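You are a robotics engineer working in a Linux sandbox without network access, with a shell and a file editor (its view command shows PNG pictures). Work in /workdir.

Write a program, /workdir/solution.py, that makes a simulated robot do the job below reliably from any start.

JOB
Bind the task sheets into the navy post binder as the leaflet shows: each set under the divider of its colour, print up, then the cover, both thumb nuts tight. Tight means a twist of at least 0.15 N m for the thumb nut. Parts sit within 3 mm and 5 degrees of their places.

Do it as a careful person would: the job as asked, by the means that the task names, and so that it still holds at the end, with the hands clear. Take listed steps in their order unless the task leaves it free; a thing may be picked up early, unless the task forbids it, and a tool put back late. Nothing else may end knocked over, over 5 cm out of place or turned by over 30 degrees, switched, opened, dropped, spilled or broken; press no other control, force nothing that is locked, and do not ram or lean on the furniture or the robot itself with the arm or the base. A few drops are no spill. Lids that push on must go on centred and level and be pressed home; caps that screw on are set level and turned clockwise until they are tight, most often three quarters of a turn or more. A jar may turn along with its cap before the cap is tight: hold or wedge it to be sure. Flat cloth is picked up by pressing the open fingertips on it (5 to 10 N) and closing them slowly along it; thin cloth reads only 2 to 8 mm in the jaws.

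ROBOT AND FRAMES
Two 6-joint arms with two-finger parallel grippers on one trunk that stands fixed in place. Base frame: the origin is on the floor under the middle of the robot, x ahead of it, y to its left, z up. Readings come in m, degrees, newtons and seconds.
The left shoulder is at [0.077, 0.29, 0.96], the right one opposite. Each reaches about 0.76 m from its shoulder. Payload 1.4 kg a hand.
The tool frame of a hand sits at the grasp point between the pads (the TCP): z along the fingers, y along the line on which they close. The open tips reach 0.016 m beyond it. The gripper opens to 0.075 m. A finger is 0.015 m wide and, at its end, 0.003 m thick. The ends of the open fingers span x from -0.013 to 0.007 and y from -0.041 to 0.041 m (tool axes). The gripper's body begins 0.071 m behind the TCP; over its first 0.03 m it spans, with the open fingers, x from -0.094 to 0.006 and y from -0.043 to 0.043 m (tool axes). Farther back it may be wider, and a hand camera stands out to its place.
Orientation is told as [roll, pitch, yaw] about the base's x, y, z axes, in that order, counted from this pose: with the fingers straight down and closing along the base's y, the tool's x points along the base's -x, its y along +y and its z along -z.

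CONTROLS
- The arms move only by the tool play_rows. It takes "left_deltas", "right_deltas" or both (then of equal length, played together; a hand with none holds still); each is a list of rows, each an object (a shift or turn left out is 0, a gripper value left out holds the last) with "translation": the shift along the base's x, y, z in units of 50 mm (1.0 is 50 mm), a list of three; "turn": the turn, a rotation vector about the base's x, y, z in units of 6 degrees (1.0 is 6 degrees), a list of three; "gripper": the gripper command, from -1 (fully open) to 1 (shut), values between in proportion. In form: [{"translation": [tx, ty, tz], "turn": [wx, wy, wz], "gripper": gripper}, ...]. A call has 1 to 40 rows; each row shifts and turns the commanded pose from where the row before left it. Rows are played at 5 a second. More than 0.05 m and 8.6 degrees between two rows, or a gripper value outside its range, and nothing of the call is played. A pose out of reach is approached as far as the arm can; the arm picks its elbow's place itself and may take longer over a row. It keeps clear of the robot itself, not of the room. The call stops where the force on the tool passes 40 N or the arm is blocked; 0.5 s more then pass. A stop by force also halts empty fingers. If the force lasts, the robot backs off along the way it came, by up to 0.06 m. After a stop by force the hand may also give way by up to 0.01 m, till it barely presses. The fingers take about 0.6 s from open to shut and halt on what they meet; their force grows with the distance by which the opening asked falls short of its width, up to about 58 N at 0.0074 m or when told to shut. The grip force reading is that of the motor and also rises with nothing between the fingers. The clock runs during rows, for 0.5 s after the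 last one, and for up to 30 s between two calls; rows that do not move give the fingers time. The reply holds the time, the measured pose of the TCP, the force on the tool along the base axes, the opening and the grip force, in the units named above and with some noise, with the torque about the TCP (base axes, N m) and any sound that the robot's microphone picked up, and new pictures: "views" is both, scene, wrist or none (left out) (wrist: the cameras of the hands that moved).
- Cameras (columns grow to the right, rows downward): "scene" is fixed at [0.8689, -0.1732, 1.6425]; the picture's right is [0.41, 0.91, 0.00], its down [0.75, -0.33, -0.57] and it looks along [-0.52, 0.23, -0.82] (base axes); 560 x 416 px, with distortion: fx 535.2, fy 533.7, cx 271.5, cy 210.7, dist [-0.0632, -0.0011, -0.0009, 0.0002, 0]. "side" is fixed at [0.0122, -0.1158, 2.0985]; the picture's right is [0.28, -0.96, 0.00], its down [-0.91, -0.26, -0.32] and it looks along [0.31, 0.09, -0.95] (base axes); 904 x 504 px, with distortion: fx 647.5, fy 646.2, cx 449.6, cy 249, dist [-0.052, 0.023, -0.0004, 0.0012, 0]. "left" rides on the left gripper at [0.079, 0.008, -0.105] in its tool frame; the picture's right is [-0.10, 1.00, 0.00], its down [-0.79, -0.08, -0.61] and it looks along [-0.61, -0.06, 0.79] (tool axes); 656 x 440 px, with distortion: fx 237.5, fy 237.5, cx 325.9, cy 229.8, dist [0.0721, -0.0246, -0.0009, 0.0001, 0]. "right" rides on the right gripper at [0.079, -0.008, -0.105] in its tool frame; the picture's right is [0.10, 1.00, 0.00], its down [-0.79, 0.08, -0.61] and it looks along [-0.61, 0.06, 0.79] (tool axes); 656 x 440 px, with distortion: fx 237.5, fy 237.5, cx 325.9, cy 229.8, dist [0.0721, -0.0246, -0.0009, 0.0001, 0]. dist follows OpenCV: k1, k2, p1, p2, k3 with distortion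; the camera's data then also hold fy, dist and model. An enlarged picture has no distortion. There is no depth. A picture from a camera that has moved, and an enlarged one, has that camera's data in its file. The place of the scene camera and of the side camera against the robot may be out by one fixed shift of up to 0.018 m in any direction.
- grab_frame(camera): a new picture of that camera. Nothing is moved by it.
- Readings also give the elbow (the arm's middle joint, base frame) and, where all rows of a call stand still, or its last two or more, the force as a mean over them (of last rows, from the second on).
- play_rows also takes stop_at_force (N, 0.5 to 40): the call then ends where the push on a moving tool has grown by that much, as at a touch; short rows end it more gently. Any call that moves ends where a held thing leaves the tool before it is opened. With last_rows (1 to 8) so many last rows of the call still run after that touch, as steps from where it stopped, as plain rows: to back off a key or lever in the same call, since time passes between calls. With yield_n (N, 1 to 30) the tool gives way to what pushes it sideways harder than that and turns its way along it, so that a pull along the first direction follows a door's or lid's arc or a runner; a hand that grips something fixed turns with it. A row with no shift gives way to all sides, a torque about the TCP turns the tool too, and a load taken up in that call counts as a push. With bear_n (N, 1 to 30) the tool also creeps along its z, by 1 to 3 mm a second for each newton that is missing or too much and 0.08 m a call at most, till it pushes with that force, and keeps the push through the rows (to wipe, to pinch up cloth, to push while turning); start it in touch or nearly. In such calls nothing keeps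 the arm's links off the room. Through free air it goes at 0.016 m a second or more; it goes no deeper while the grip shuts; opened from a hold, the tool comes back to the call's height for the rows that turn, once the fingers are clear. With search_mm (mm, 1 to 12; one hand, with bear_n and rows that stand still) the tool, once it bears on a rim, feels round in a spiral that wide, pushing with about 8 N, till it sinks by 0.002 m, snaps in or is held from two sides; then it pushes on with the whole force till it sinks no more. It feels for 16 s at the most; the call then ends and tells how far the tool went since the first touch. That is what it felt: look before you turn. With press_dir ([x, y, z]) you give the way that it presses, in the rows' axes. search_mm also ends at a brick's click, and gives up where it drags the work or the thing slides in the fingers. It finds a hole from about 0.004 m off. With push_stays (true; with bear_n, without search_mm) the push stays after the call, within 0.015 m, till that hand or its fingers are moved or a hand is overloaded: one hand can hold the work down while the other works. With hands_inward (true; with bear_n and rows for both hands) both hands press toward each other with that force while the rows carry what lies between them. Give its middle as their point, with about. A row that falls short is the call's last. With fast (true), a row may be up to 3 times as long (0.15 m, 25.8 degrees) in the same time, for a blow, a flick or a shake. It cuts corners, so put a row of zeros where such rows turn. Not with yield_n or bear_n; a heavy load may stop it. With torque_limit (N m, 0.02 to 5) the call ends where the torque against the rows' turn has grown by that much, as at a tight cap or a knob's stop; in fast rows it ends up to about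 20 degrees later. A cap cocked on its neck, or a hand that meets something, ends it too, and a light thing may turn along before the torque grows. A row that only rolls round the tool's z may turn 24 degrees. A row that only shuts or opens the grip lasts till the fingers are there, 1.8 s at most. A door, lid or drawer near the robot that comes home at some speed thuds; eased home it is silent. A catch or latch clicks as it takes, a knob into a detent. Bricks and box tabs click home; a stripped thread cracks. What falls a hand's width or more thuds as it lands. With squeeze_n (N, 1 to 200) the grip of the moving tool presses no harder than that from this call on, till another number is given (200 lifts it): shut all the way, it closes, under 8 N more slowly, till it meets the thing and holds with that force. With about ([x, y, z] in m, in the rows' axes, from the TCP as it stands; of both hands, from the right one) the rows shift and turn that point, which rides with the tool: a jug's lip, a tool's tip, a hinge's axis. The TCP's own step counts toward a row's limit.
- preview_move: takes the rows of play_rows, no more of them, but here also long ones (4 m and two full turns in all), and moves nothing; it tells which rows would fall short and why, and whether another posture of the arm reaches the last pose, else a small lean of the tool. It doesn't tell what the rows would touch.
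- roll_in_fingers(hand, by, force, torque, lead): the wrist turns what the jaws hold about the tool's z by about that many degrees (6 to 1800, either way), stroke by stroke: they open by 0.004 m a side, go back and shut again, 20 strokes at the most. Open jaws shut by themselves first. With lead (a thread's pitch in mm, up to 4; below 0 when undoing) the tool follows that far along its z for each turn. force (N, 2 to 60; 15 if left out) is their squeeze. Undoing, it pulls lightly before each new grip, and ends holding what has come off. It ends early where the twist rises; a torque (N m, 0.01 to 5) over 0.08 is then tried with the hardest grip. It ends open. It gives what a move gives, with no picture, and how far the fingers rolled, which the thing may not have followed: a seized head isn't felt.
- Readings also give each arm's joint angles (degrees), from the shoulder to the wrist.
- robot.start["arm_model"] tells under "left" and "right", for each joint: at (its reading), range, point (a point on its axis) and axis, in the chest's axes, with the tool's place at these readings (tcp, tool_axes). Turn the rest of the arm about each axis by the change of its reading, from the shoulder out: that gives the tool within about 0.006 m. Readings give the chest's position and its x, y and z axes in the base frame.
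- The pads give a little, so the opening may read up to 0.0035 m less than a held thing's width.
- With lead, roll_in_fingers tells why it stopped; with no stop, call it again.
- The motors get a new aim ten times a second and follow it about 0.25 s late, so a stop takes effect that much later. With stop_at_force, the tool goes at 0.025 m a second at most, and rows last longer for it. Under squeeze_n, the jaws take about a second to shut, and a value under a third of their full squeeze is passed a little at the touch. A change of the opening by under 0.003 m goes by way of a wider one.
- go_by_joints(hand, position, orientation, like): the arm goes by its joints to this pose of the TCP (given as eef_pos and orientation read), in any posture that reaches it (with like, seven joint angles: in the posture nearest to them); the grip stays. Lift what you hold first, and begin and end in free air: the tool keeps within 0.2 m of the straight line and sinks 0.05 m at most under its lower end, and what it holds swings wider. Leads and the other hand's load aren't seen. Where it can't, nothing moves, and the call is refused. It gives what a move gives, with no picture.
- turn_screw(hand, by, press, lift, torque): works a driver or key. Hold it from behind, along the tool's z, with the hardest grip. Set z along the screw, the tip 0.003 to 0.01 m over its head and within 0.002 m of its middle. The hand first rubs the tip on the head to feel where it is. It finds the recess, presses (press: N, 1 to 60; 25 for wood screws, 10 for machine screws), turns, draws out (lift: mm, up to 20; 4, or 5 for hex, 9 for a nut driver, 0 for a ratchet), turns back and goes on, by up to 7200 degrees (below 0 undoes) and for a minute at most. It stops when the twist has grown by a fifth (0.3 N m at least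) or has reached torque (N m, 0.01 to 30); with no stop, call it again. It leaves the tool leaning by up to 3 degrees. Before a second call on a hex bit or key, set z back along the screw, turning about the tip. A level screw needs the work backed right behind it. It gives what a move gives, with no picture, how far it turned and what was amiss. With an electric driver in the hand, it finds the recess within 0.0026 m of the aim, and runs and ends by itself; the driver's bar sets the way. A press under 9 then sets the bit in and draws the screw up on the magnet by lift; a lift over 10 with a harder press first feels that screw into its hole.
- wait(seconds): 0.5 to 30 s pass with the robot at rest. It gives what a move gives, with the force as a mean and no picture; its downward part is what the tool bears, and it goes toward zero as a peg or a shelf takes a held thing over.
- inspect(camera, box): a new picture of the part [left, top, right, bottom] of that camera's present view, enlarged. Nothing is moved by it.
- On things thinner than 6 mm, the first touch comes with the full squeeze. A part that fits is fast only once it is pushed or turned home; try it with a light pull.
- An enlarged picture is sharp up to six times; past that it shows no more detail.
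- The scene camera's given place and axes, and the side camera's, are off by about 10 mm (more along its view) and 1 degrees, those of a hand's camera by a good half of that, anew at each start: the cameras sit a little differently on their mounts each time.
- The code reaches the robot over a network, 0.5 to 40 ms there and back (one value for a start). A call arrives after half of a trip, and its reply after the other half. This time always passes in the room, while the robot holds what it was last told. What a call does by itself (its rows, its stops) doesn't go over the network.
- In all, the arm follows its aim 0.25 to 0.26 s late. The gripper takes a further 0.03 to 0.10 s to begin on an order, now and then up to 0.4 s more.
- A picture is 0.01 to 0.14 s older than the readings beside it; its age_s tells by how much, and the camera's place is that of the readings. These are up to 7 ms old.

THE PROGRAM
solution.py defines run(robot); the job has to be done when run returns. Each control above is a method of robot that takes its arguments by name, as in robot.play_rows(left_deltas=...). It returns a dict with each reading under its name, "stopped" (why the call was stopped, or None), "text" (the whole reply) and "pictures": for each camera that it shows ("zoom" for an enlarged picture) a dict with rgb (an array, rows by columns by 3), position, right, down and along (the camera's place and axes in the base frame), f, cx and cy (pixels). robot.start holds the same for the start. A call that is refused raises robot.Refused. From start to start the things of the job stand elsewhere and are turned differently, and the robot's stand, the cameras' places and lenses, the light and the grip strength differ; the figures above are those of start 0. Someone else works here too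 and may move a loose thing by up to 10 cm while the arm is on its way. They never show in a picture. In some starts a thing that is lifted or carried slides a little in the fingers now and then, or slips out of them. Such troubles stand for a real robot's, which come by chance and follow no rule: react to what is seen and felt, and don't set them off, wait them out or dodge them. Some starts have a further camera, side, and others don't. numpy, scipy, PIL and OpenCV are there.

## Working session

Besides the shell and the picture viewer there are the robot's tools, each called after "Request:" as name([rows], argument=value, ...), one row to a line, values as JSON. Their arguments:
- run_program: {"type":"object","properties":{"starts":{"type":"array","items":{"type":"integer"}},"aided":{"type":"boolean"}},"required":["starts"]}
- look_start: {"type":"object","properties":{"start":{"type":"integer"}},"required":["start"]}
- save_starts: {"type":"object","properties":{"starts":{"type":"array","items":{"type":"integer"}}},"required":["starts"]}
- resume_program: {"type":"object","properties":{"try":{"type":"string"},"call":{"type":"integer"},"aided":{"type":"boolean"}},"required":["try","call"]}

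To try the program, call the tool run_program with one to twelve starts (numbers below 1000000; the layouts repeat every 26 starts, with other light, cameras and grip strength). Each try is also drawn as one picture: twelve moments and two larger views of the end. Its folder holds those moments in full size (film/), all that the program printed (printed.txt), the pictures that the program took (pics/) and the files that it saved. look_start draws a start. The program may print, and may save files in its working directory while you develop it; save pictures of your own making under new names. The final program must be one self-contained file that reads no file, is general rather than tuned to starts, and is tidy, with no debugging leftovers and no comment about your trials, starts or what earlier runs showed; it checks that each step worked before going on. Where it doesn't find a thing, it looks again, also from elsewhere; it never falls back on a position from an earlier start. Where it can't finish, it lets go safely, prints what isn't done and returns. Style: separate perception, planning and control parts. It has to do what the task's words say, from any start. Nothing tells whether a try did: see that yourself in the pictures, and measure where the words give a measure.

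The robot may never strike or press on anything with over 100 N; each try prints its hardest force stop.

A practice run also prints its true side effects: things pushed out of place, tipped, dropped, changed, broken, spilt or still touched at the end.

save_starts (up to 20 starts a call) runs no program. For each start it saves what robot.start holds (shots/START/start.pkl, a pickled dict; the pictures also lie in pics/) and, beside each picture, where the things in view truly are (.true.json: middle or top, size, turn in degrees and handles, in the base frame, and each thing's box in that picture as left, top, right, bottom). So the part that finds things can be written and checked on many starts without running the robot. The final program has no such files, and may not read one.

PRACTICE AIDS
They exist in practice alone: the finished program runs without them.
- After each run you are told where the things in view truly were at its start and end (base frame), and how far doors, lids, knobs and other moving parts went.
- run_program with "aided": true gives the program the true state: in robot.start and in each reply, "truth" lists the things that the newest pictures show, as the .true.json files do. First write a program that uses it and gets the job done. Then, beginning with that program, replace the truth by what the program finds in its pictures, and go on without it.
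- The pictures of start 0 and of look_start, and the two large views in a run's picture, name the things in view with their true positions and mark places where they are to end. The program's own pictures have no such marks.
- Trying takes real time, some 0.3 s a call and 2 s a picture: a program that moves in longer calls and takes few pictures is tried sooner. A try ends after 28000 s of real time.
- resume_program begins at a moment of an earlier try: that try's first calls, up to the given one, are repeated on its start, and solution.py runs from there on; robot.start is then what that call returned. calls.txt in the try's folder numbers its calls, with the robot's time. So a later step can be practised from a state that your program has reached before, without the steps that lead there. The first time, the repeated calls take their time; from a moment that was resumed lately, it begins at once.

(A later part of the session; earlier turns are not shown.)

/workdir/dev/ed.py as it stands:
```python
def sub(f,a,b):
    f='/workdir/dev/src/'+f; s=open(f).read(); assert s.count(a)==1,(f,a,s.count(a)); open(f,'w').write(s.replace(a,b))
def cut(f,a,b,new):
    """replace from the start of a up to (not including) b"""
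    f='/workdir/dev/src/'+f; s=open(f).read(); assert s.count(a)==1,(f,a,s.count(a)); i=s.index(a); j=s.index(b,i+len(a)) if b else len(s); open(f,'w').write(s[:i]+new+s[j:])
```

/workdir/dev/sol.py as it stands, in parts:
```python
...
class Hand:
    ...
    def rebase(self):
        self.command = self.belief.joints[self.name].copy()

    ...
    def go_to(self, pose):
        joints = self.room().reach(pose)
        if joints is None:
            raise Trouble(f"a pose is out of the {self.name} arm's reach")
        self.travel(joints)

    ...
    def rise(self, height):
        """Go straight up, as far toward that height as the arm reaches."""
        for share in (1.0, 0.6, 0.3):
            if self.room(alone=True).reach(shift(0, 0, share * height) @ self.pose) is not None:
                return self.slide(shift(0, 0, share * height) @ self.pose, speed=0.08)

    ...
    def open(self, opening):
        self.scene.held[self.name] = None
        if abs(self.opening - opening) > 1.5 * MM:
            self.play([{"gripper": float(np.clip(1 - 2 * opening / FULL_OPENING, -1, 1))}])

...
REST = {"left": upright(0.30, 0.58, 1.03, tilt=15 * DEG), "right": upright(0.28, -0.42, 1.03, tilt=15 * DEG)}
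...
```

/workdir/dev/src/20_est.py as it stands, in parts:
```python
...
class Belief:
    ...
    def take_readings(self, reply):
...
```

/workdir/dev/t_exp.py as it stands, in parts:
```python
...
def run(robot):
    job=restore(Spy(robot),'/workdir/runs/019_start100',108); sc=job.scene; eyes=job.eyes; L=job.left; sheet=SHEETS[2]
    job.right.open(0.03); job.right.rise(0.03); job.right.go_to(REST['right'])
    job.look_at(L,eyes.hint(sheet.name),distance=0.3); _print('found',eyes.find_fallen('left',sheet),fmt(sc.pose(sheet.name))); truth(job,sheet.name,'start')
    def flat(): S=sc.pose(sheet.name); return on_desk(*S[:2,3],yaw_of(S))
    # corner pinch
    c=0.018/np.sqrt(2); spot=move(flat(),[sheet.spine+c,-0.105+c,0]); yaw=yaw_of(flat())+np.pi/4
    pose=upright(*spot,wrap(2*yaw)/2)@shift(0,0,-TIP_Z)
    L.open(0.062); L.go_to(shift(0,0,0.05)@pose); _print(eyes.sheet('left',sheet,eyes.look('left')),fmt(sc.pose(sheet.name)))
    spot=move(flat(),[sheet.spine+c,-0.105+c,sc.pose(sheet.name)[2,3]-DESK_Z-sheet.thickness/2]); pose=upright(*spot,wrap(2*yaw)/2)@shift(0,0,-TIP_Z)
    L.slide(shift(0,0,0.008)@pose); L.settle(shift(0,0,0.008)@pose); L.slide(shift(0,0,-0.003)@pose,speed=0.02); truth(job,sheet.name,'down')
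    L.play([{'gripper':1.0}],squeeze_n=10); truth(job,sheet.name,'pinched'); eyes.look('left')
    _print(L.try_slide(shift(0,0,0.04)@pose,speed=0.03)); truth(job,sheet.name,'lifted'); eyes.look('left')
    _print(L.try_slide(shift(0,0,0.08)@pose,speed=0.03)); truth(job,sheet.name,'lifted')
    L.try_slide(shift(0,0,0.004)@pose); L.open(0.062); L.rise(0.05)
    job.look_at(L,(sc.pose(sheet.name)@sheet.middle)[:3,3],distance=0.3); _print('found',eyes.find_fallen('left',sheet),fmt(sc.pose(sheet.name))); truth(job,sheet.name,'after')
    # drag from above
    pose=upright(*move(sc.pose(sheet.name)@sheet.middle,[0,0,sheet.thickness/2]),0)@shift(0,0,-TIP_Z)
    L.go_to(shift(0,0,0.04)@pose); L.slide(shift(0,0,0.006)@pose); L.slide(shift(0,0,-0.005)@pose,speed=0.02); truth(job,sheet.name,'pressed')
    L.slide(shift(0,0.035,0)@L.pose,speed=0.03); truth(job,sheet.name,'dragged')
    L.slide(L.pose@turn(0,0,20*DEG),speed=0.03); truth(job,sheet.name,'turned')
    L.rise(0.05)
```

```bash
cd /workdir && sed -n 300,530p dev/src/70_job.py
```

```text
        raise Trouble(f"the {sheet.name} does not lie flat on the posts")

    def press_stack(self):
        """Press the sheets down between the posts with the left fingertips, and rub them off any ledge."""
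        hand, scene = self.left, self.scene
        self.rest(self.right)
        hand.shut()
        binder, room = scene.pose("binder"), hand.room(without=("binder", "desk"))
        spot = move(binder, [0.003, 0.0, stack_top(scene.bound) - 0.003])
        poses = (upright(*spot, yaw * DEG, tilt * DEG) @ shift(0, 0, -TIP_Z) for tilt in (0, 15) for yaw in (0, 30, -30))
        pose = next((pose for pose in poses if room.reach(pose, clearance=0.01) is not None), None)
        if pose is None:
            raise Trouble("the left hand has no room at the posts")
        hand.go_to(shift(0, 0, 0.05) @ pose)
        rub = [shift(*binder[:3, :3] @ [x, y, 0] * 0.007) @ pose for x, y in ((0, 0), (-1, 0), (0, 1), (0, -1), (1, 0))]
        hand.slide(*rub, pose, speed=0.03)
        hand.rise(0.05)
        hand.open(NUT_OPENING)
        self.belief.loosen("binder", spread((4 * MM, 4 * MM, 0), (0, 0, 3 * DEG)))

    # ----- the nuts -----

    def fasten(self, post):
        scene = self.scene
        if post not in scene.screwed:
            name = scene.held["left"] or self.fetch_nut()
            self.seat_nut(name, post)
        self.tight.discard(post)
        self.tighten(post)
        self.tight.add(post)

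    def nut_places(self):
        """Where to look for a nut: where one was seen, where the fixed cameras suggest, then along the desk."""
        scene, eyes = self.scene, self.eyes
        yield from sorted((scene.pose(name)[:3, 3] for name in scene.loose_nuts()), key=lambda point: point[0] - point[1])
        for hand in self.hands.values():
            self.rest(hand)
        spots = [spot for camera in eyes.fixed for spot in eyes.nut_spots(camera, eyes.look(camera)[0])]
        yield from (point for score, point in sorted(spots, key=lambda spot: -spot[0])[:3] if score > 0.7)
        for y in scene.pose("sorter")[1, 3] + np.array([0.17, -0.2, 0.35, 0.0, 0.6]):
            yield np.array([(scene.front + scene.back) / 2, y, DESK_Z])

    def find_nut(self):
        """A loose nut that has just been seen, the hand that is to take it, and its grasp."""
        scene, eyes = self.scene, self.eyes
        for point in self.nut_places():
            for hand in (self.left, self.right)[::1 if point[1] > -0.1 else -1]:
                self.rest(self.hands[OTHER[hand.name]])
                if self.look_at(hand, point, distance=0.25):
                    break
            for name in scene.loose_nuts():
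                if np.linalg.norm((scene.pose(name)[:3, 3] - point)[:2]) < 0.03:
                    scene.nuts.remove(name)
            pictures = eyes.look(hand.name)
            eyes.sorter(hand.name, pictures)
            for name in eyes.find_nuts(hand.name, pictures[0], near=point):
                if pick := nut_pick(scene, name):
                    return name, self.hands[pick[0]], pick[1]
        raise Trouble("no loose thumb nut is to be found within reach")

    def fetch_nut(self):
        """Get a nut into the left hand, if need be by way of a place where that hand can take it squarely."""
        scene = self.scene
        for _ in range(6):
            if scene.held["right"]:
                self.set_down_nut(self.right)
            name, hand, grasp = self.find_nut()
            self.rest(self.hands[OTHER[hand.name]])
            if not self.pick_nut(hand, name, grasp):
                continue
            if hand is self.left and fit_to_screw(scene.pose("left", name)):
                return name
            self.set_down_nut(hand)
        raise Trouble("a thumb nut cannot be picked up")

    def pick_nut(self, hand, name, grasp):
        """Returns False if the nut does not lie as was thought."""
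        scene, eyes = self.scene, self.eyes
        hand.open(NUT_OPENING)
        hand.go_to(scene.pose(name) @ grasp @ shift(0, 0, -NUT_APPROACH))
        for back in (0.018, 0.0):
            if not eyes.nut(hand.name, name):
                hand.rise(0.03)
                return False
            hand.slide(scene.pose(name) @ grasp @ shift(0, 0, -back))
        hand.settle(scene.pose(name) @ grasp, within=1 * MM)
        if not hand.shut(0.019, 0.026):
            raise Trouble("the fingers missed the thumb nut")
        self.belief.place(name, inverse(grasp), spread(2 * MM, (4 * DEG, 4 * DEG, 0)), hand.name)
        scene.held[hand.name] = name
        hand.rise(0.04)
        self.see_held_nut(hand, eyes.look(hand.name, eyes.round_nut(name)))
        return True

    def see_held_nut(self, hand, pictures):
        name = self.scene.held[hand.name]
        for sigma in (1.0, 4.0):
            self.belief.loosen(name, sigma * spread(1 * MM, (1.5 * DEG, 1.5 * DEG, 0)))
            if self.eyes.nut(hand.name, name, pictures):
                return
        raise Trouble("the thumb nut is not seen in the hand")

    def set_down_nut(self, hand):
        scene, name = self.scene, self.scene.held[hand.name]
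        place = nut_stop(scene, hand.name, name)
        hand.go_to(shift(0, 0, 0.04) @ place @ scene.pose(hand.name, name))
        self.see_held_nut(hand, self.eyes.look(hand.name))
        hand.slide(shift(0, 0, 0.006) @ place @ scene.pose(hand.name, name))
        hand.slide(shift(0, 0, -0.003) @ place @ scene.pose(hand.name, name), speed=0.03)
        hand.open(NUT_OPENING)
        self.belief.hang(name, None, spread(0.006, (3 * DEG, 3 * DEG, 0)))
        hand.slide(hand.pose @ shift(0, 0, -NUT_APPROACH))

    def nut_miss(self, name, post):
        """Where a nut's foot is from a post's tip, in the binder's axes."""
        return move(self.scene.pose(name, "binder"), [0, 0, -NUT_HEIGHT / 2]) - POSTS[post] - [0, 0, POST_TOP]

    def seat_nut(self, name, post):
        """Lower the carried nut onto a post and give it a first turn."""
        hand, scene, eyes = self.left, self.scene, self.eyes
        angles = nut_stroke(scene, name, scene.pose("binder") @ nut_on_post(post, 0), scene.pose("left", name), 160 * DEG)

        def tool(height, aside=0.0):
            nut = scene.pose("binder") @ nut_on_post(post, height) @ turn(0, 0, angles[0])
            pose = nut @ scene.pose("left", name)
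            return shift(*-aside * unit(pose[:3, 0] * [1, 1, 0])) @ pose

        def seated():
            pictures = eyes.look("left", eyes.round_nut(name))
            self.belief.loosen("binder", spread((1.5 * MM, 1.5 * MM, 0), (0, 0, 1 * DEG)))
            self.belief.loosen("left play", JOINT_PLAY / 2)
            self.see_held_nut(hand, pictures)
            miss = self.nut_miss(name, post) if eyes.binder("left", pictures) else np.ones(3)
            return miss[2] < -1.7 * MM and np.linalg.norm(miss[:2]) < 2 * MM

        hand.go_to(tool(0.04, 0.008))
        for _ in range(4):
            hand.slide(tool(0.022, 0.008))
            pictures = eyes.look("left", move(scene.pose("binder") @ nut_on_post(post, 0), grid([-0.018, 0.018], [-0.018, 0.018], [-0.018, 0.032])))
            self.see_held_nut(hand, pictures)
            if not (eyes.binder("left", pictures) and eyes.posts("left", pictures)):
                self.find(hand, "binder")
                raise Trouble("the post is not where it was")
            hand.slide(tool(0.008))
            pressed = 0
            for _ in range(20):
                miss = self.nut_miss(name, post)
                aside, height = np.linalg.norm(miss[:2]), miss[2]
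                if height < -2.8 * MM or pressed > 3:
                    break
                sink = height > 4 * MM or aside < 0.7 * MM or height < -1 * MM
                pressed += bool(sink and height < 1 * MM)
                hand.slide(between(hand.pose, tool(height - 3 * MM * sink), 0.75))
            if seated():
                scene.screwed[post] = name
                return self.stroke(post, angles, scene.pose(name)[:3, 3])
            hand.rise(0.015)
        raise Trouble("the thumb nut does not go onto its post")

    def stroke(self, post, angles, home):
        """Turn the gripped nut about its own axis and let it go. Returns the angle at which it got tight, or None."""
        hand, name = self.left, self.scene.screwed[post]
        axis, start = self.scene.pose(name)[:3, 3], hand.pose
        place = nut_on_post(post, self.nut_miss(name, post)[2])
        drift = np.clip(home - axis, -5 * MM, 5 * MM) * [1, 1, 0]
        poses = [shift(*axis + share * drift) @ turn(0, 0, angle - angles[0]) @ shift(*-axis) @ start
                 for share, angle in zip(np.linspace(0, 1, len(angles)), angles)]
        try:
            stopped = hand.try_slide(*poses[1:], speed=0.3, torque_limit=TIGHTENING)
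        finally:
            self.belief.place(name, place, spread((0.3 * MM, 0.3 * MM, 1 * MM), (1 * DEG, 1 * DEG, 0)), "binder")
            self.belief.loosen("binder", spread((3 * MM, 3 * MM, 0), (0, 0, 5 * DEG)))
            hand.open(STROKE_OPENING)
        if stopped and "torque" not in stopped:
            raise Trouble(f"the left hand was {stopped}")
        return (np.pi / 4 - yaw_of(hand.pose @ inverse(start))) % (2 * np.pi) - np.pi / 4 if stopped else None

    def tighten(self, post):
        """Turn a nut stroke by stroke until it is down on the cover and stops a fresh stroke at once."""
        hand, scene = self.left, self.scene
        name = scene.screwed[post]
        home = scene.pose(name)[:3, 3]
        hand.open(STROKE_OPENING)

        def tool(angle):
            return shift(*scene.pose(name)[:3, 3]) @ nut_grasp(angle, STROKE_TILT)

        for _ in range(24):
            angles = nut_stroke(scene, name, shift(*scene.pose(name)[:3, 3]), nut_grasp(0, STROKE_TILT), 200 * DEG)
            angle = np.mean(angles) + wrap(yaw_of(hand.pose @ FINGERS_DOWN) - np.mean(angles))
            if np.linalg.norm((hand.pose - tool(angle))[:3, 3]) < 0.015:
                hand.slide(*map(tool, np.linspace(angle, angles[0], 12)[1:]), speed=0.3)
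            else:
                hand.rise(0.03)
                hand.go_to(shift(0, 0, 0.035) @ tool(angles[0]))
                self.see_screwed_nut(post)
                hand.slide(tool(angles[0]))
            self.see_screwed_nut(post)
            hand.settle(tool(angles[0]), within=1.2 * MM)
            if not hand.shut(0.019, 0.026):
                raise Trouble("the fingers missed the thumb nut")
            turned = self.stroke(post, angles, home)
            if turned is not None and turned < 35 * DEG:
                self.see_screwed_nut(post)
                if self.nut_miss(name, post)[2] + POST_TOP - stack_top(scene.bound) > 2.5 * MM:
                    raise Trouble("the thumb nut sticks above the cover")
                return hand.rise(0.05)
        raise Trouble("the thumb nut does not get tight")

    def see_screwed_nut(self, post):
        scene, name = self.scene, self.scene.screwed[post]
        pictures = self.eyes.look("left")
        if not self.eyes.binder("left", pictures):
            self.left.rise(0.05)
            self.find(self.left, "binder")
            raise Trouble("the binder is not where it was")
        if not (self.eyes.nut("left", name, pictures) or self.eyes.nut("left", name)):
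            del scene.screwed[post]
            self.belief.hang(name, None, spread(0.01, 10 * DEG))
            raise Trouble("the thumb nut is not on its post")


def run(robot):
    job = Job(robot)
    try:
        job.do()
    except (Trouble, robot.Refused) as trouble:
        print(f"Stopped: {trouble}.")
    job.finish()
    print("Not done: " + "; ".join(job.undone()) + "." if job.undone() else "The binder is complete.")
```

View /workdir/runs/022_start100/film.png

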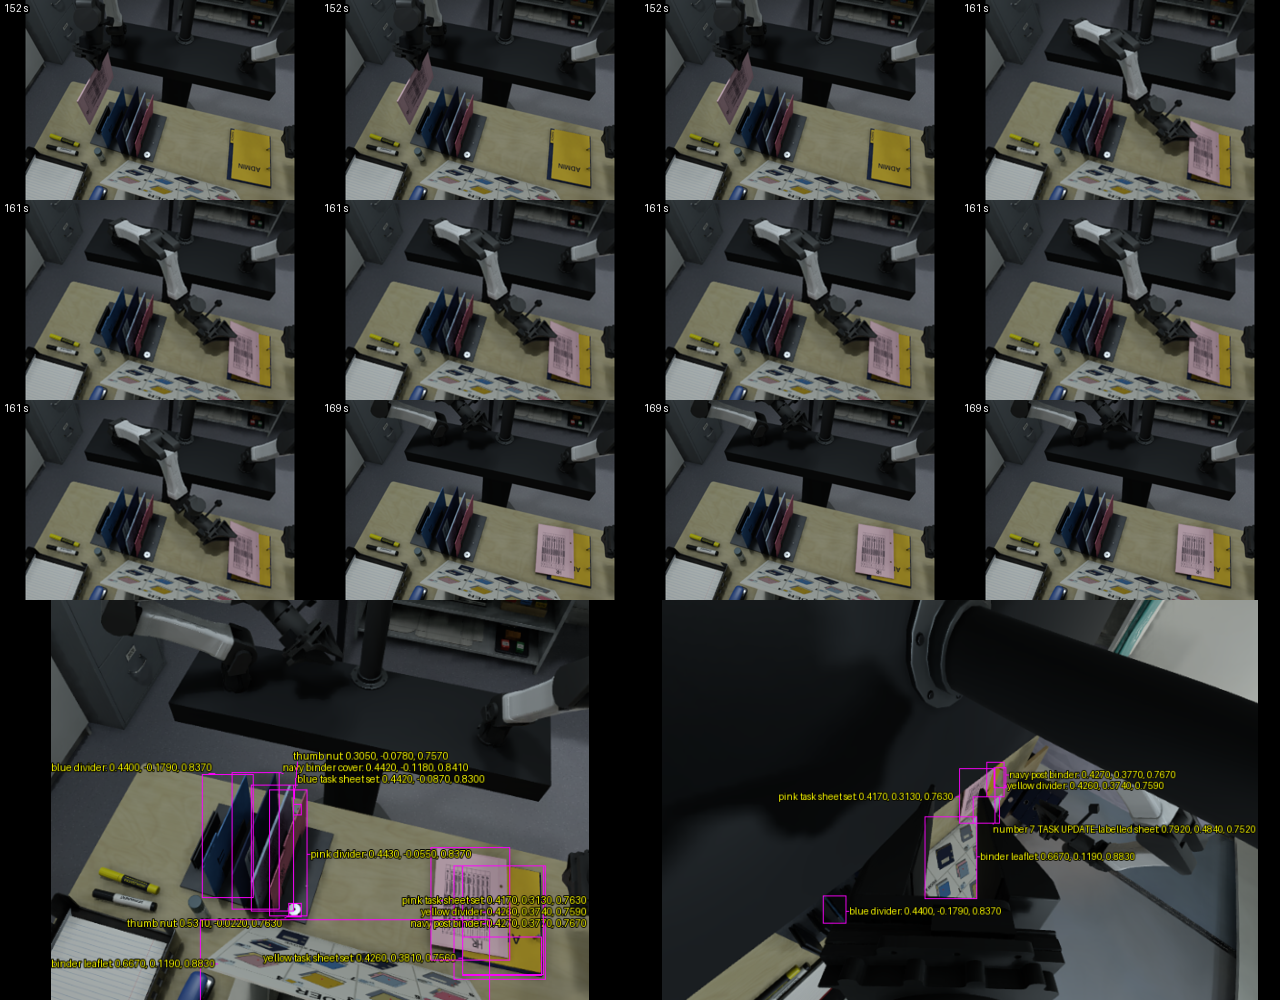

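```bash
cd /workdir && export OMP_NUM_THREADS=1 OPENBLAS_NUM_THREADS=1 && tail -8 runs/019_start100/calls.txt && python3 - <<'E'
import re
s=open('dev/t_exp.py').read()
s=s.replace("job.right.open(0.03); job.right.rise(0.03); job.right.go_to(REST['right'])","job.belief.take_readings(robot.grab_frame(camera='left')) if False else None; job.right.rebase(); job.left.rebase(); job.right.open(0.03); job.right.go_to(REST['right'])")
open('dev/t_exp.py','w').write(s)
E
python3 dev/build.py hook.py t_exp.py; cat dev/src/30_vision.py | head -5; cat dev/bench.py; cat dev/dbg.py
```

```text
107 151.7 s play_rows
108 156.9 s play_rows
109 157.9 s play_rows
110 161.4 s play_rows
111 161.4 s grab_frame
112 161.7 s grab_frame
113 161.8 s grab_frame
114 161.8 s grab_frame
# =============================================================================================
# Perception
# =============================================================================================

# Tints as (log red/green, log blue/green) against the desk's wood, with their tolerance.
from dbg import *
import os, re
import functools
@functools.cache
def pic_files(run):
    calls=[int(l.split()[0]) for l in open(f'{run}/calls.txt') if 'grab_frame' in l or 'inspect' in l]
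    files=sorted((f for f in glob.glob(f'{run}/pics/*.png') if not os.path.basename(f).startswith('000_')),key=lambda f:int(os.path.basename(f).split('_')[0]))
    return dict(zip(calls,files))
def pic_data(run,n):
    f=pic_files(run)[n]; d=json.load(open(f[:-4]+'.json')); d['rgb']=cv2.imread(f)[...,::-1].copy(); return f.split('_')[-1][:-4],d
class Replay:
    """Hands out the recorded pictures, from call n on."""
    def __init__(s,run,n=1,start=None): s.run=run; s.n=n; s.start=start or pickle.load(open(f'{run}/snap/start.pkl','rb'))
    def _next(s,**a): k,d=pic_data(s.run,s.n); s.n+=1; return {'pictures':{k:d}}
    grab_frame=inspect=_next
    class Refused(Exception): pass
def set_state(job,sc,b):
    job.belief.__dict__.update({k:v for k,v in b.items() if k!='arms'}); job.scene.__dict__.update({k:v for k,v in sc.items() if k!='belief'}); job.scene.filed=[s for s in SHEETS if s.name in sc['filed']]; job.scene.fallen=[s for s in SHEETS if s.name in sc.get('fallen',())]
def job_at(run,call):
    sc,b,wood,hands,_,_,more=pickle.load(open(f'{run}/snap/{call}.pkl','rb')); job=Job(Replay(run,call+1)); set_state(job,sc,b); job.eyes.wood=wood; return job
def snaps(run,name): return [int(l.split()[0]) for l in open(f'{run}/log.txt') if l.strip().endswith('snap '+name)]
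def runs(p): return sorted(glob.glob(f'/workdir/runs/{p}*'))
import sys; sys.path.insert(0,'/workdir/dev')
import numpy as np, cv2, pickle, json, glob
import sol
from sol import *
from sheet import montage
np.set_printoptions(linewidth=200,suppress=True,precision=2)
def fmt(T): s=to_step(T); return np.r_[s[:3]*1e3,s[3:]/DEG].round(2)
def overlay(pic,shape,pose,screen,scale=1,gain=1.4,im=None):
    if im is None:
        im=(255*(pic.rgb[...,::-1]/255.)**(1/gain)).astype(np.uint8); im=cv2.resize(im,None,fx=scale,fy=scale,interpolation=cv2.INTER_CUBIC)
    p=Probe(pic,shape,pose,screen,6)
    if p.count:
        f,s=p.nearest(np.zeros(p.count),1.2)
        for u,ff,ss in zip(p.pixels,f,s):
            c=(0,255,0) if abs(ff)<1.2 and ss>0.06 else (0,0,255)
            cv2.circle(im,tuple(((u+0.5)*scale*16-8).astype(int)),10,c,-1,cv2.LINE_AA,4)
    return im
def true_binder(t):
    a=t['yaw']*DEG; c=(PLATE[0]+PLATE[1])/2
    return on_desk(t['centre'][0],t['centre'][1],a)@shift(-c[0],0,0)
def true_sorter(t): return on_desk(t['centre'][0],t['centre'][1],(t['yaw']+90)*DEG)
def truth_of(s):
    th={}
    for f in glob.glob(f'/workdir/shots/{s}/pics/*.true.json'):
        for t in json.load(open(f))['things']: th[(t['name'],tuple(t['centre']))]=t
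    return list(th.values())
def named(L,n): return [t for t in L if t['name']==n]
def screen_of(B,hand,boxes=()):
    back=inverse(B.pose(hand+' camera')); C=[];R=[]
    for h in HANDS:
        c,r=B.balls(h,camera=h!=hand); C.append(move(back,c)); R.append(r+0.003)
    return Screen([(back@p,b) for p,b in boxes],np.vstack(C),np.concatenate(R))

from scipy.spatial import cKDTree
NOSCREEN=Screen([],np.zeros((0,3)),np.zeros(0))
def refine(entries,x0,sig,iters=6,windows=(3,2,1.5,1.2,1,1),verbose=True):
    """entries: dict(pic, shape=fn(x)->shape, pose=fn(x)->pose in camera, screen). Gauss-Newton on x."""
    x=np.array(x0,float); x0=x.copy(); sig=np.array(sig,float)
    for it in range(iters):
        H=np.diag(1/sig**2); g=-(x-x0)/sig**2; tot=0;n=0;hit=0
        for e in entries:
            pose=e['pose'](x); sh=e['shape'](x); eye=inverse(pose)[:3,3]
            p=Probe(e['pic'],sh,pose,e.get('screen',NOSCREEN),10)
            if p.count<4: continue
            P0=sh(eye)[0].arrays()[0]; idx=cKDTree(P0).query(p.points)[1]
            w=windows[min(it,len(windows)-1)]; f,s=p.nearest(np.zeros(p.count),w)
            J=np.zeros((p.count,len(x)))
            for k in e.get('vars',range(len(x))):
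                y=x.copy(); y[k]+=1e-6; P=e['shape'](y)(eye)[0].arrays()[0]
                if len(P)!=len(P0): continue
                J[:,k]=((e['pic'].project(move(e['pose'](y),P[idx]))-p.pixels)*p.normals).sum(1)/1e-6
            t=p.weights*np.minimum(1,s/0.3)/(1+(f/(0.6*w))**2)**2/0.5**2
            H+=J.T@(J*t[:,None]); g+=J.T@(t*f); n+=p.count; hit+=((abs(f)<1)&(s>0.06)).sum(); tot+=np.minimum(f**2,1).sum()
        x+=np.linalg.solve(H,g)
        if verbose: print(it,n,round(hit/n,3),round(np.sqrt(tot/n),3))
    return x,np.sqrt(np.diag(np.linalg.inv(H)))
def mount_of(p,r,h):
    axes=Rotation.from_matrix(np.c_[p['right'],p['down'],p['along']]).as_matrix()
    return inverse(read_pose(r,h))@frame(axes,p['position'])
def start_of(s): return pickle.load(open(f'/workdir/shots/{s}/start.pkl','rb'))
def true_scene(s):
    sc=Scene(start_of(s)); tr=truth_of(s); B=sc.belief
    B.place('binder',true_binder(named(tr,'navy post binder')[0]),lying(.001,.01)); B.place('sorter',true_sorter(named(tr,'desk sorter')[0]),lying(.001,.01))
    for sh in SHEETS: B.place(sh.name,sh.in_sorter,spread(.001,.01),'sorter')
    for i,n in enumerate(named(tr,'thumb nut')): B.place(f'nut {i}',shift(*n['centre']),spread(.001,.01)); sc.nuts.append(f'nut {i}')
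    lf=named(tr,'binder leaflet'); sc.back=lf[0]['centre'][0]-0.0965 if lf else sc.pose('sorter')[0,3]+0.16; sc.front=sc.back-0.315
    return sc
def load_m(run,n):
    d=pickle.load(open(glob.glob(f'/workdir/runs/{run}*')[0]+f'/m/{n}.pkl','rb')); d['P']=[Picture(p,d['wood']) for p in d['pics']]; d['S']=Screen(*d['screen']); return d
def crop(pic,pose,centre,rad,pts=None,size=380,gain=1.5):
    c=pic.project(move(pose,np.array(centre,float))); r=rad*pic.focal[0]/move(pose,np.array(centre,float))[2]; k=size/2/r
    M=np.array([[k,0,size/2-k*c[0]],[0,k,size/2-k*c[1]]]); im=cv2.warpAffine((255*(pic.rgb[...,::-1]/255.)**(1/gain)).astype(np.uint8),M,(size,size),flags=cv2.INTER_CUBIC)
    if pts is not None:
        for u in pic.project(move(pose,pts)): cv2.circle(im,tuple(((M@np.r_[u,1])*16).astype(int)),14,(0,0,255),-1,cv2.LINE_AA,4)
    return im
def ring(c,r,n=24): a=np.arange(n)*2*np.pi/n; return np.array(c)+r*np.c_[np.cos(a),np.sin(a),0*a]
```

Request:
resume_program(try="019_start100", call=110, aided=true)

```text
start 100: the program ran to its end; ended at 220 s after 40 calls; force stops 0; side effects: none; picture: runs/023_start100/film.png
truly, at the start (base frame, m): navy post binder middle [0.407, 0.129, 0.767], turned -96.0 degrees; yellow task sheet set middle [0.441, -0.149, 0.83], turned -76.0 degrees; yellow divider middle [0.438, -0.241, 0.837], turned 89.0 degrees; pink task sheet set middle [0.439, -0.211, 0.83], turned -76.0 degrees; pink divider middle [0.443, -0.055, 0.837], turned 89.0 degrees; blue task sheet set middle [0.442, -0.087, 0.83], turned -76.0 degrees; blue divider middle [0.44, -0.179, 0.837], turned 89.0 degrees; navy binder cover middle [0.442, -0.118, 0.841], turned -77.0 degrees; thumb nut middle [0.305, -0.078, 0.757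], turned -54.0 degrees; thumb nut middle [0.531, -0.022, 0.763], turned -85.0 degrees; desk sorter middle [0.441, -0.126, 0.776], turned -91.0 degrees; binder leaflet middle [0.667, 0.119, 0.883], turned -91.0 degrees; highlighter cap middle [0.559, -0.411, 0.759], turned 178.0 degrees; highlighter middle [0.562, -0.363, 0.759], turned 177.0 degrees; glue stick cap middle [0.59, -0.19, 0.831], turned -90.0 degrees; marker pen cap middle [0.604, -0.401, 0.759], turned 2.0 degrees
truly, at the end (base frame, m): navy post binder middle [0.426, 0.38, 0.767], turned -87.0 degrees; yellow task sheet set middle [0.425, 0.385, 0.756], turned -87.0 degrees; yellow divider middle [0.426, 0.378, 0.759], turned -87.0 degrees; pink task sheet set middle [0.46, 0.256, 0.759], turned -73.0 degrees; pink divider middle [0.432, -0.137, 0.837], turned -88.0 degrees; blue task sheet set middle [0.43, -0.167, 0.83], turned -6.0 degrees; blue divider middle [0.433, -0.259, 0.837], turned 90.0 degrees; navy binder cover middle [0.431, -0.197, 0.841], turned 82.0 degrees; thumb nut middle [0.305, -0.078, 0.757], turned -54.0 degrees; thumb nut middle [0.514, -0.098, 0.763], turned -81.0 degrees; binder leaflet middle [0.674, 0.116, 0.883], turned -92.0 degrees; desk sorter middle [0.431, -0.205, 0.776], turned -88.0 degrees; highlighter cap middle [0.559, -0.411, 0.759], turned 178.0 degrees; highlighter middle [0.562, -0.363, 0.759], turned 177.0 degrees; number 7 TASK UPDATE-labelled sheet middle [0.792, 0.484, 0.752], its own corners [[0.647, 0.593, 0.751], [0.641, 0.383, 0.751], [0.938, 0.375, 0.751], [0.944, 0.585, 0.752]], 100% lying open; number 2 ADMIN-labelled sheet middle [0.792, 0.502, 0.75], its own corners [[0.653, 0.62, 0.75], [0.635, 0.411, 0.75], [0.931, 0.385, 0.75], [0.949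, 0.594, 0.75]], 100% lying open
found True [425.5 312.6 762.3   3.2   3.3 -71.1]
start {'centre': [0.447, 0.255, 0.759], 'yaw': -70.0, 'tilt': 4} open 0.0262 F [1.7, 0.3, 2.7] grip 0.0 tip [437.1 276.4 899.2]
False [425.5 312.6 762.3   3.2   3.3 -71.1]
down {'centre': [0.447, 0.255, 0.759], 'yaw': -70.0, 'tilt': 4} open 0.0621 F [0.7, 0.1, 5.3] grip 0.1 tip [339.2 281.5 760.8]
pinched {'centre': [0.461, 0.241, 0.758], 'yaw': -75.0, 'tilt': 4} open 0.0 F [-0.9, -0.4, 0.8] grip 36.9 tip [329.  286.8 761.6]
None
lifted {'centre': [0.461, 0.241, 0.758], 'yaw': -75.0, 'tilt': 4} open 0.0 F [0.4, -0.6, -2.6] grip 37.0 tip [340.2 282.3 798.7]
None
lifted {'centre': [0.461, 0.241, 0.758], 'yaw': -75.0, 'tilt': 4} open 0.0 F [0.0, 1.6, -3.4] grip 36.9 tip [337.4 282.3 839.8]
found True [443.  301.4 760.8   2.8   3.1 -75.4]
after {'centre': [0.461, 0.241, 0.758], 'yaw': -75.0, 'tilt': 4} open 0.0618 F [-8.5, -0.5, -0.5] grip 0.1 tip [424.  265.4 911.7]
pressed {'centre': [0.461, 0.241, 0.758], 'yaw': -75.0, 'tilt': 4} open 0.0614 F [-3.2, 0.4, 13.5] grip 0.0 tip [457.8 241.7 760.8]
dragged {'centre': [0.459, 0.252, 0.758], 'yaw': -75.0, 'tilt': 4} open 0.0611 F [3.7, -6.6, 18.1] grip 0.0 tip [457.  257.6 763. ]
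turned {'centre': [0.459, 0.253, 0.758], 'yaw': -74.0, 'tilt': 4} open 0.0611 F [3.4, -6.1, 18.2] grip 0.0 tip [446.6 260.7 762.9]
```

View /workdir/runs/023_start100/film.png

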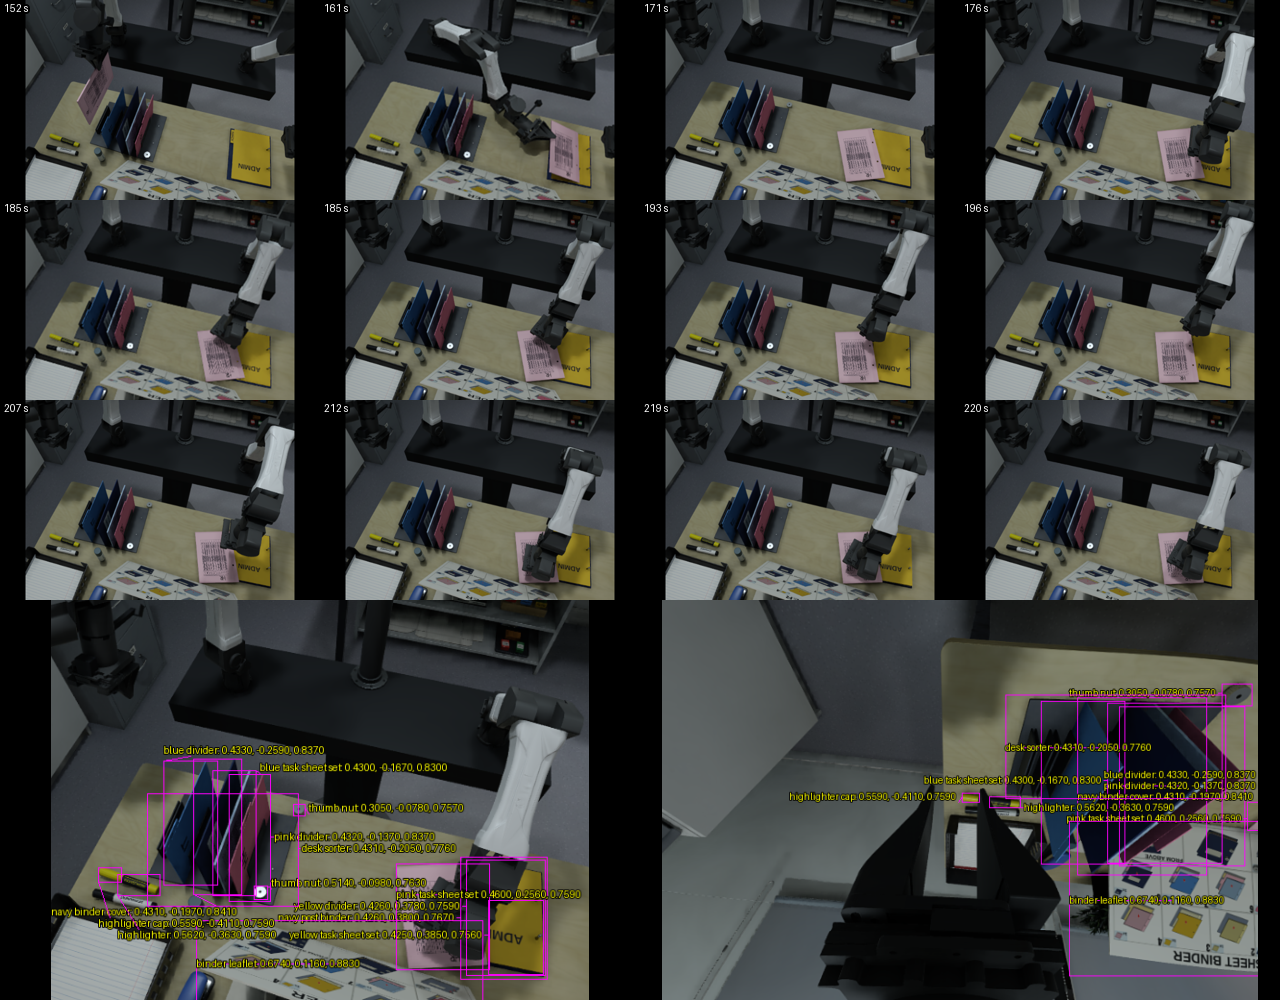

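```bash
cd /workdir && ls runs/023_start100/pics runs/023_start100/film; cat dev/sheet.py; cat dev/t.py | head -60
```

```text
runs/023_start100/film:
00_152s.png
01_161s.png
02_171s.png
03_176s.png
04_185s.png
05_185s.png
06_193s.png
07_196s.png
08_207s.png
09_212s.png
10_219s.png
11_220s.png

runs/023_start100/pics:
137_scene.json
137_scene.png
138_side.json
138_side.png
140_left.json
140_left.png
141_scene.json
141_scene.png
144_left.json
144_left.png
152_scene.json
152_scene.png
154_scene.json
154_scene.png
155_left.json
155_left.png
157_scene.json
157_scene.png
158_left.json
158_left.png
160_scene.json
160_scene.png
165_left.json
165_left.png
166_scene.json
166_scene.png
170_scene.json
170_scene.png
172_scene.json
172_scene.png
174_scene.json
174_scene.png
import sys,pickle,cv2,numpy as np
def montage(ims,cols,out,gain=1.0,w=None):
    if w: ims=[cv2.resize(i,None,fx=w/i.shape[1],fy=w/i.shape[1],interpolation=cv2.INTER_AREA) for i in ims]
    H=max(i.shape[0] for i in ims);W=max(i.shape[1] for i in ims)
    rows=-(-len(ims)//cols); c=np.zeros((rows*H,cols*W,3),np.uint8)
    for k,i in enumerate(ims): c[k//cols*H:k//cols*H+i.shape[0],k%cols*W:k%cols*W+i.shape[1]]=i
    if gain!=1: c=(255*(c/255.)**(1/gain)).astype(np.uint8)
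    cv2.imwrite(out,c,[1,90])
if __name__=='__main__':
    d=pickle.load(open(f'/workdir/runs/{sys.argv[1]}/log.pkl','rb'))
    idx=eval(sys.argv[2]) if len(sys.argv)>2 else range(len(d['pics']))
    ims=[]
    for i in idx:
        p=d['pics'][i]; im=p['rgb'][...,::-1].copy(); cv2.putText(im,f"{i} {p['cam']} {p['tag']}",(4,16),0,0.55,(0,255,255),1); ims.append(im)
    montage(ims,int(sys.argv[3]) if len(sys.argv)>3 else 2,'/workdir/out/a.jpg',float(sys.argv[4]) if len(sys.argv)>4 else 1.4,int(sys.argv[5]) if len(sys.argv)>5 else None)
import sys; sys.path.insert(0,'/workdir/dev')
from ed import *
sub('00_head.py','''def stack_top(count):''','''SHEET_NAMED = {sheet.name: sheet for sheet in SHEETS}


def stack_top(count):''')
sub('20_est.py','''        return next(sheet for sheet in SHEETS if sheet.name == name).boxes''','''        return SHEET_NAMED[name].boxes''')
sub('20_est.py','''        self.bound = 0 ''','''        self.fallen = []                     # sheets that have been seen lying elsewhere
        self.bound = 0 ''')
sub('20_est.py','[sheet.name for sheet in self.filed] + self.nuts','[sheet.name for sheet in self.filed + self.fallen] + self.nuts')
sub('45_eyes.py','''        return self.measure(hand, sheet.name, sheet_shape(sheet), pictures, count=80)
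''','''        share = 0.6 if sheet in self.scene.filed else 0.75
        return self.measure(hand, sheet.name, sheet_shape(sheet), pictures, share=share, count=80)

    def carried_sheet(self, hand, sheet, pictures, slide):
        """Measure the sheet in the other hand, which may have slid by about so much, or by far more."""
        scene, holder = self.scene, OTHER[hand]
        self.belief.loosen(sheet.name, spread((slide, slide, 0.7 * MM), (0.5 * DEG, 0.5 * DEG, slide / 0.08)))
        if self.sheet(hand, sheet, pictures):
            return True
        pose = scene.pose(sheet.name)
        pad = shift(*move(scene.pose(holder, sheet.name), [0, 0, TIP_Z / 2]))
        slides = grid(*[np.arange(-0.048, 0.05, 0.012)] * 2, np.arange(-40, 41, 8) * DEG)
        middles = [pose @ pad @ shift(x, y, 0) @ turn(0, 0, yaw) @ inverse(pad) @ sheet.middle for x, y, yaw in slides]
        _, middle = search_paint(pictures[0], self.place_of(hand), self.screen(hand, [sheet.name]), sheet_paint(sheet),
                                 middles, spread((5 * MM, 5 * MM, 2 * MM), (0.5 * DEG, 0.5 * DEG, 3 * DEG)), rounds=8)
        self.belief.place(sheet.name, inverse(scene.pose(holder)) @ middle @ inverse(sheet.middle),
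                          spread(5 * MM, 2.5 * DEG), holder)
        if self.sheet(hand, sheet, pictures):
            return True
        self.belief.place(sheet.name, inverse(scene.pose(holder)) @ pose, spread(5 * MM, 2.5 * DEG), holder)
        return False
''')
cut('45_eyes.py','    def spot(self','    def settle_on','''    def spot(self, camera, name, picture):
        """The sorter, the binder or a fallen sheet by its colours: how well it fits, and the pose of its middle."""
        scene, sigmas, rounds = self.scene, spread((0.015, 0.012, 0), (0, 0, 8 * DEG)), 5
        if name == "sorter":
            paint, without = sorter_paint(scene.filed), [sheet.name for sheet in scene.filed]
            places = grid(np.arange(0.28, 0.62, 0.03), np.arange(-0.4, 0.3, 0.02), np.arange(-24, 25, 12) * DEG)
        elif name == "binder":
            paint, without = binder_paint(scene.bound), list(scene.screwed.values())
            places = grid(np.arange(0.24, 0.64, 0.04), np.arange(-0.3, 0.7, 0.04), np.arange(0, 360, 20) * DEG)
        else:
            paint, without = sheet_paint(SHEET_NAMED[name]), ["binder", "sorter"]
            places = grid(np.arange(scene.front + 0.03, scene.back - 0.04, 0.03), np.arange(-0.5, 0.7, 0.03),
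                          np.arange(0, 180, 20) * DEG)
            sigmas, rounds = spread(0.012, (7 * DEG, 7 * DEG, 6 * DEG)), 20
        return search_paint(picture, self.place_of(camera), self.screen(camera, (name, *without)), paint,
                            [on_desk(*place) for place in places], sigmas, rounds)

    def hint(self, name):
        """Where the fixed cameras see the middle of the sorter, the binder or a fallen sheet, or None."""
        score, pose = max((self.spot(camera, name, self.look(camera)[0]) for camera in self.fixed),
                          key=lambda pair: pair[0])
        return pose[:3, 3] if score > 0.25 else None

''')
sub('45_eyes.py','''pose @ PLATE_MIDDLE @ turn(0, 0, side) @ inverse(PLATE_MIDDLE))''','''pose @ turn(0, 0, side) @ inverse(PLATE_MIDDLE))''')
sub('45_eyes.py','''    def nut_spots(self''','''    def find_fallen(self, hand, sheet):
        """Find a fallen sheet, then see at which edge its holes are and whether its print shows."""
```

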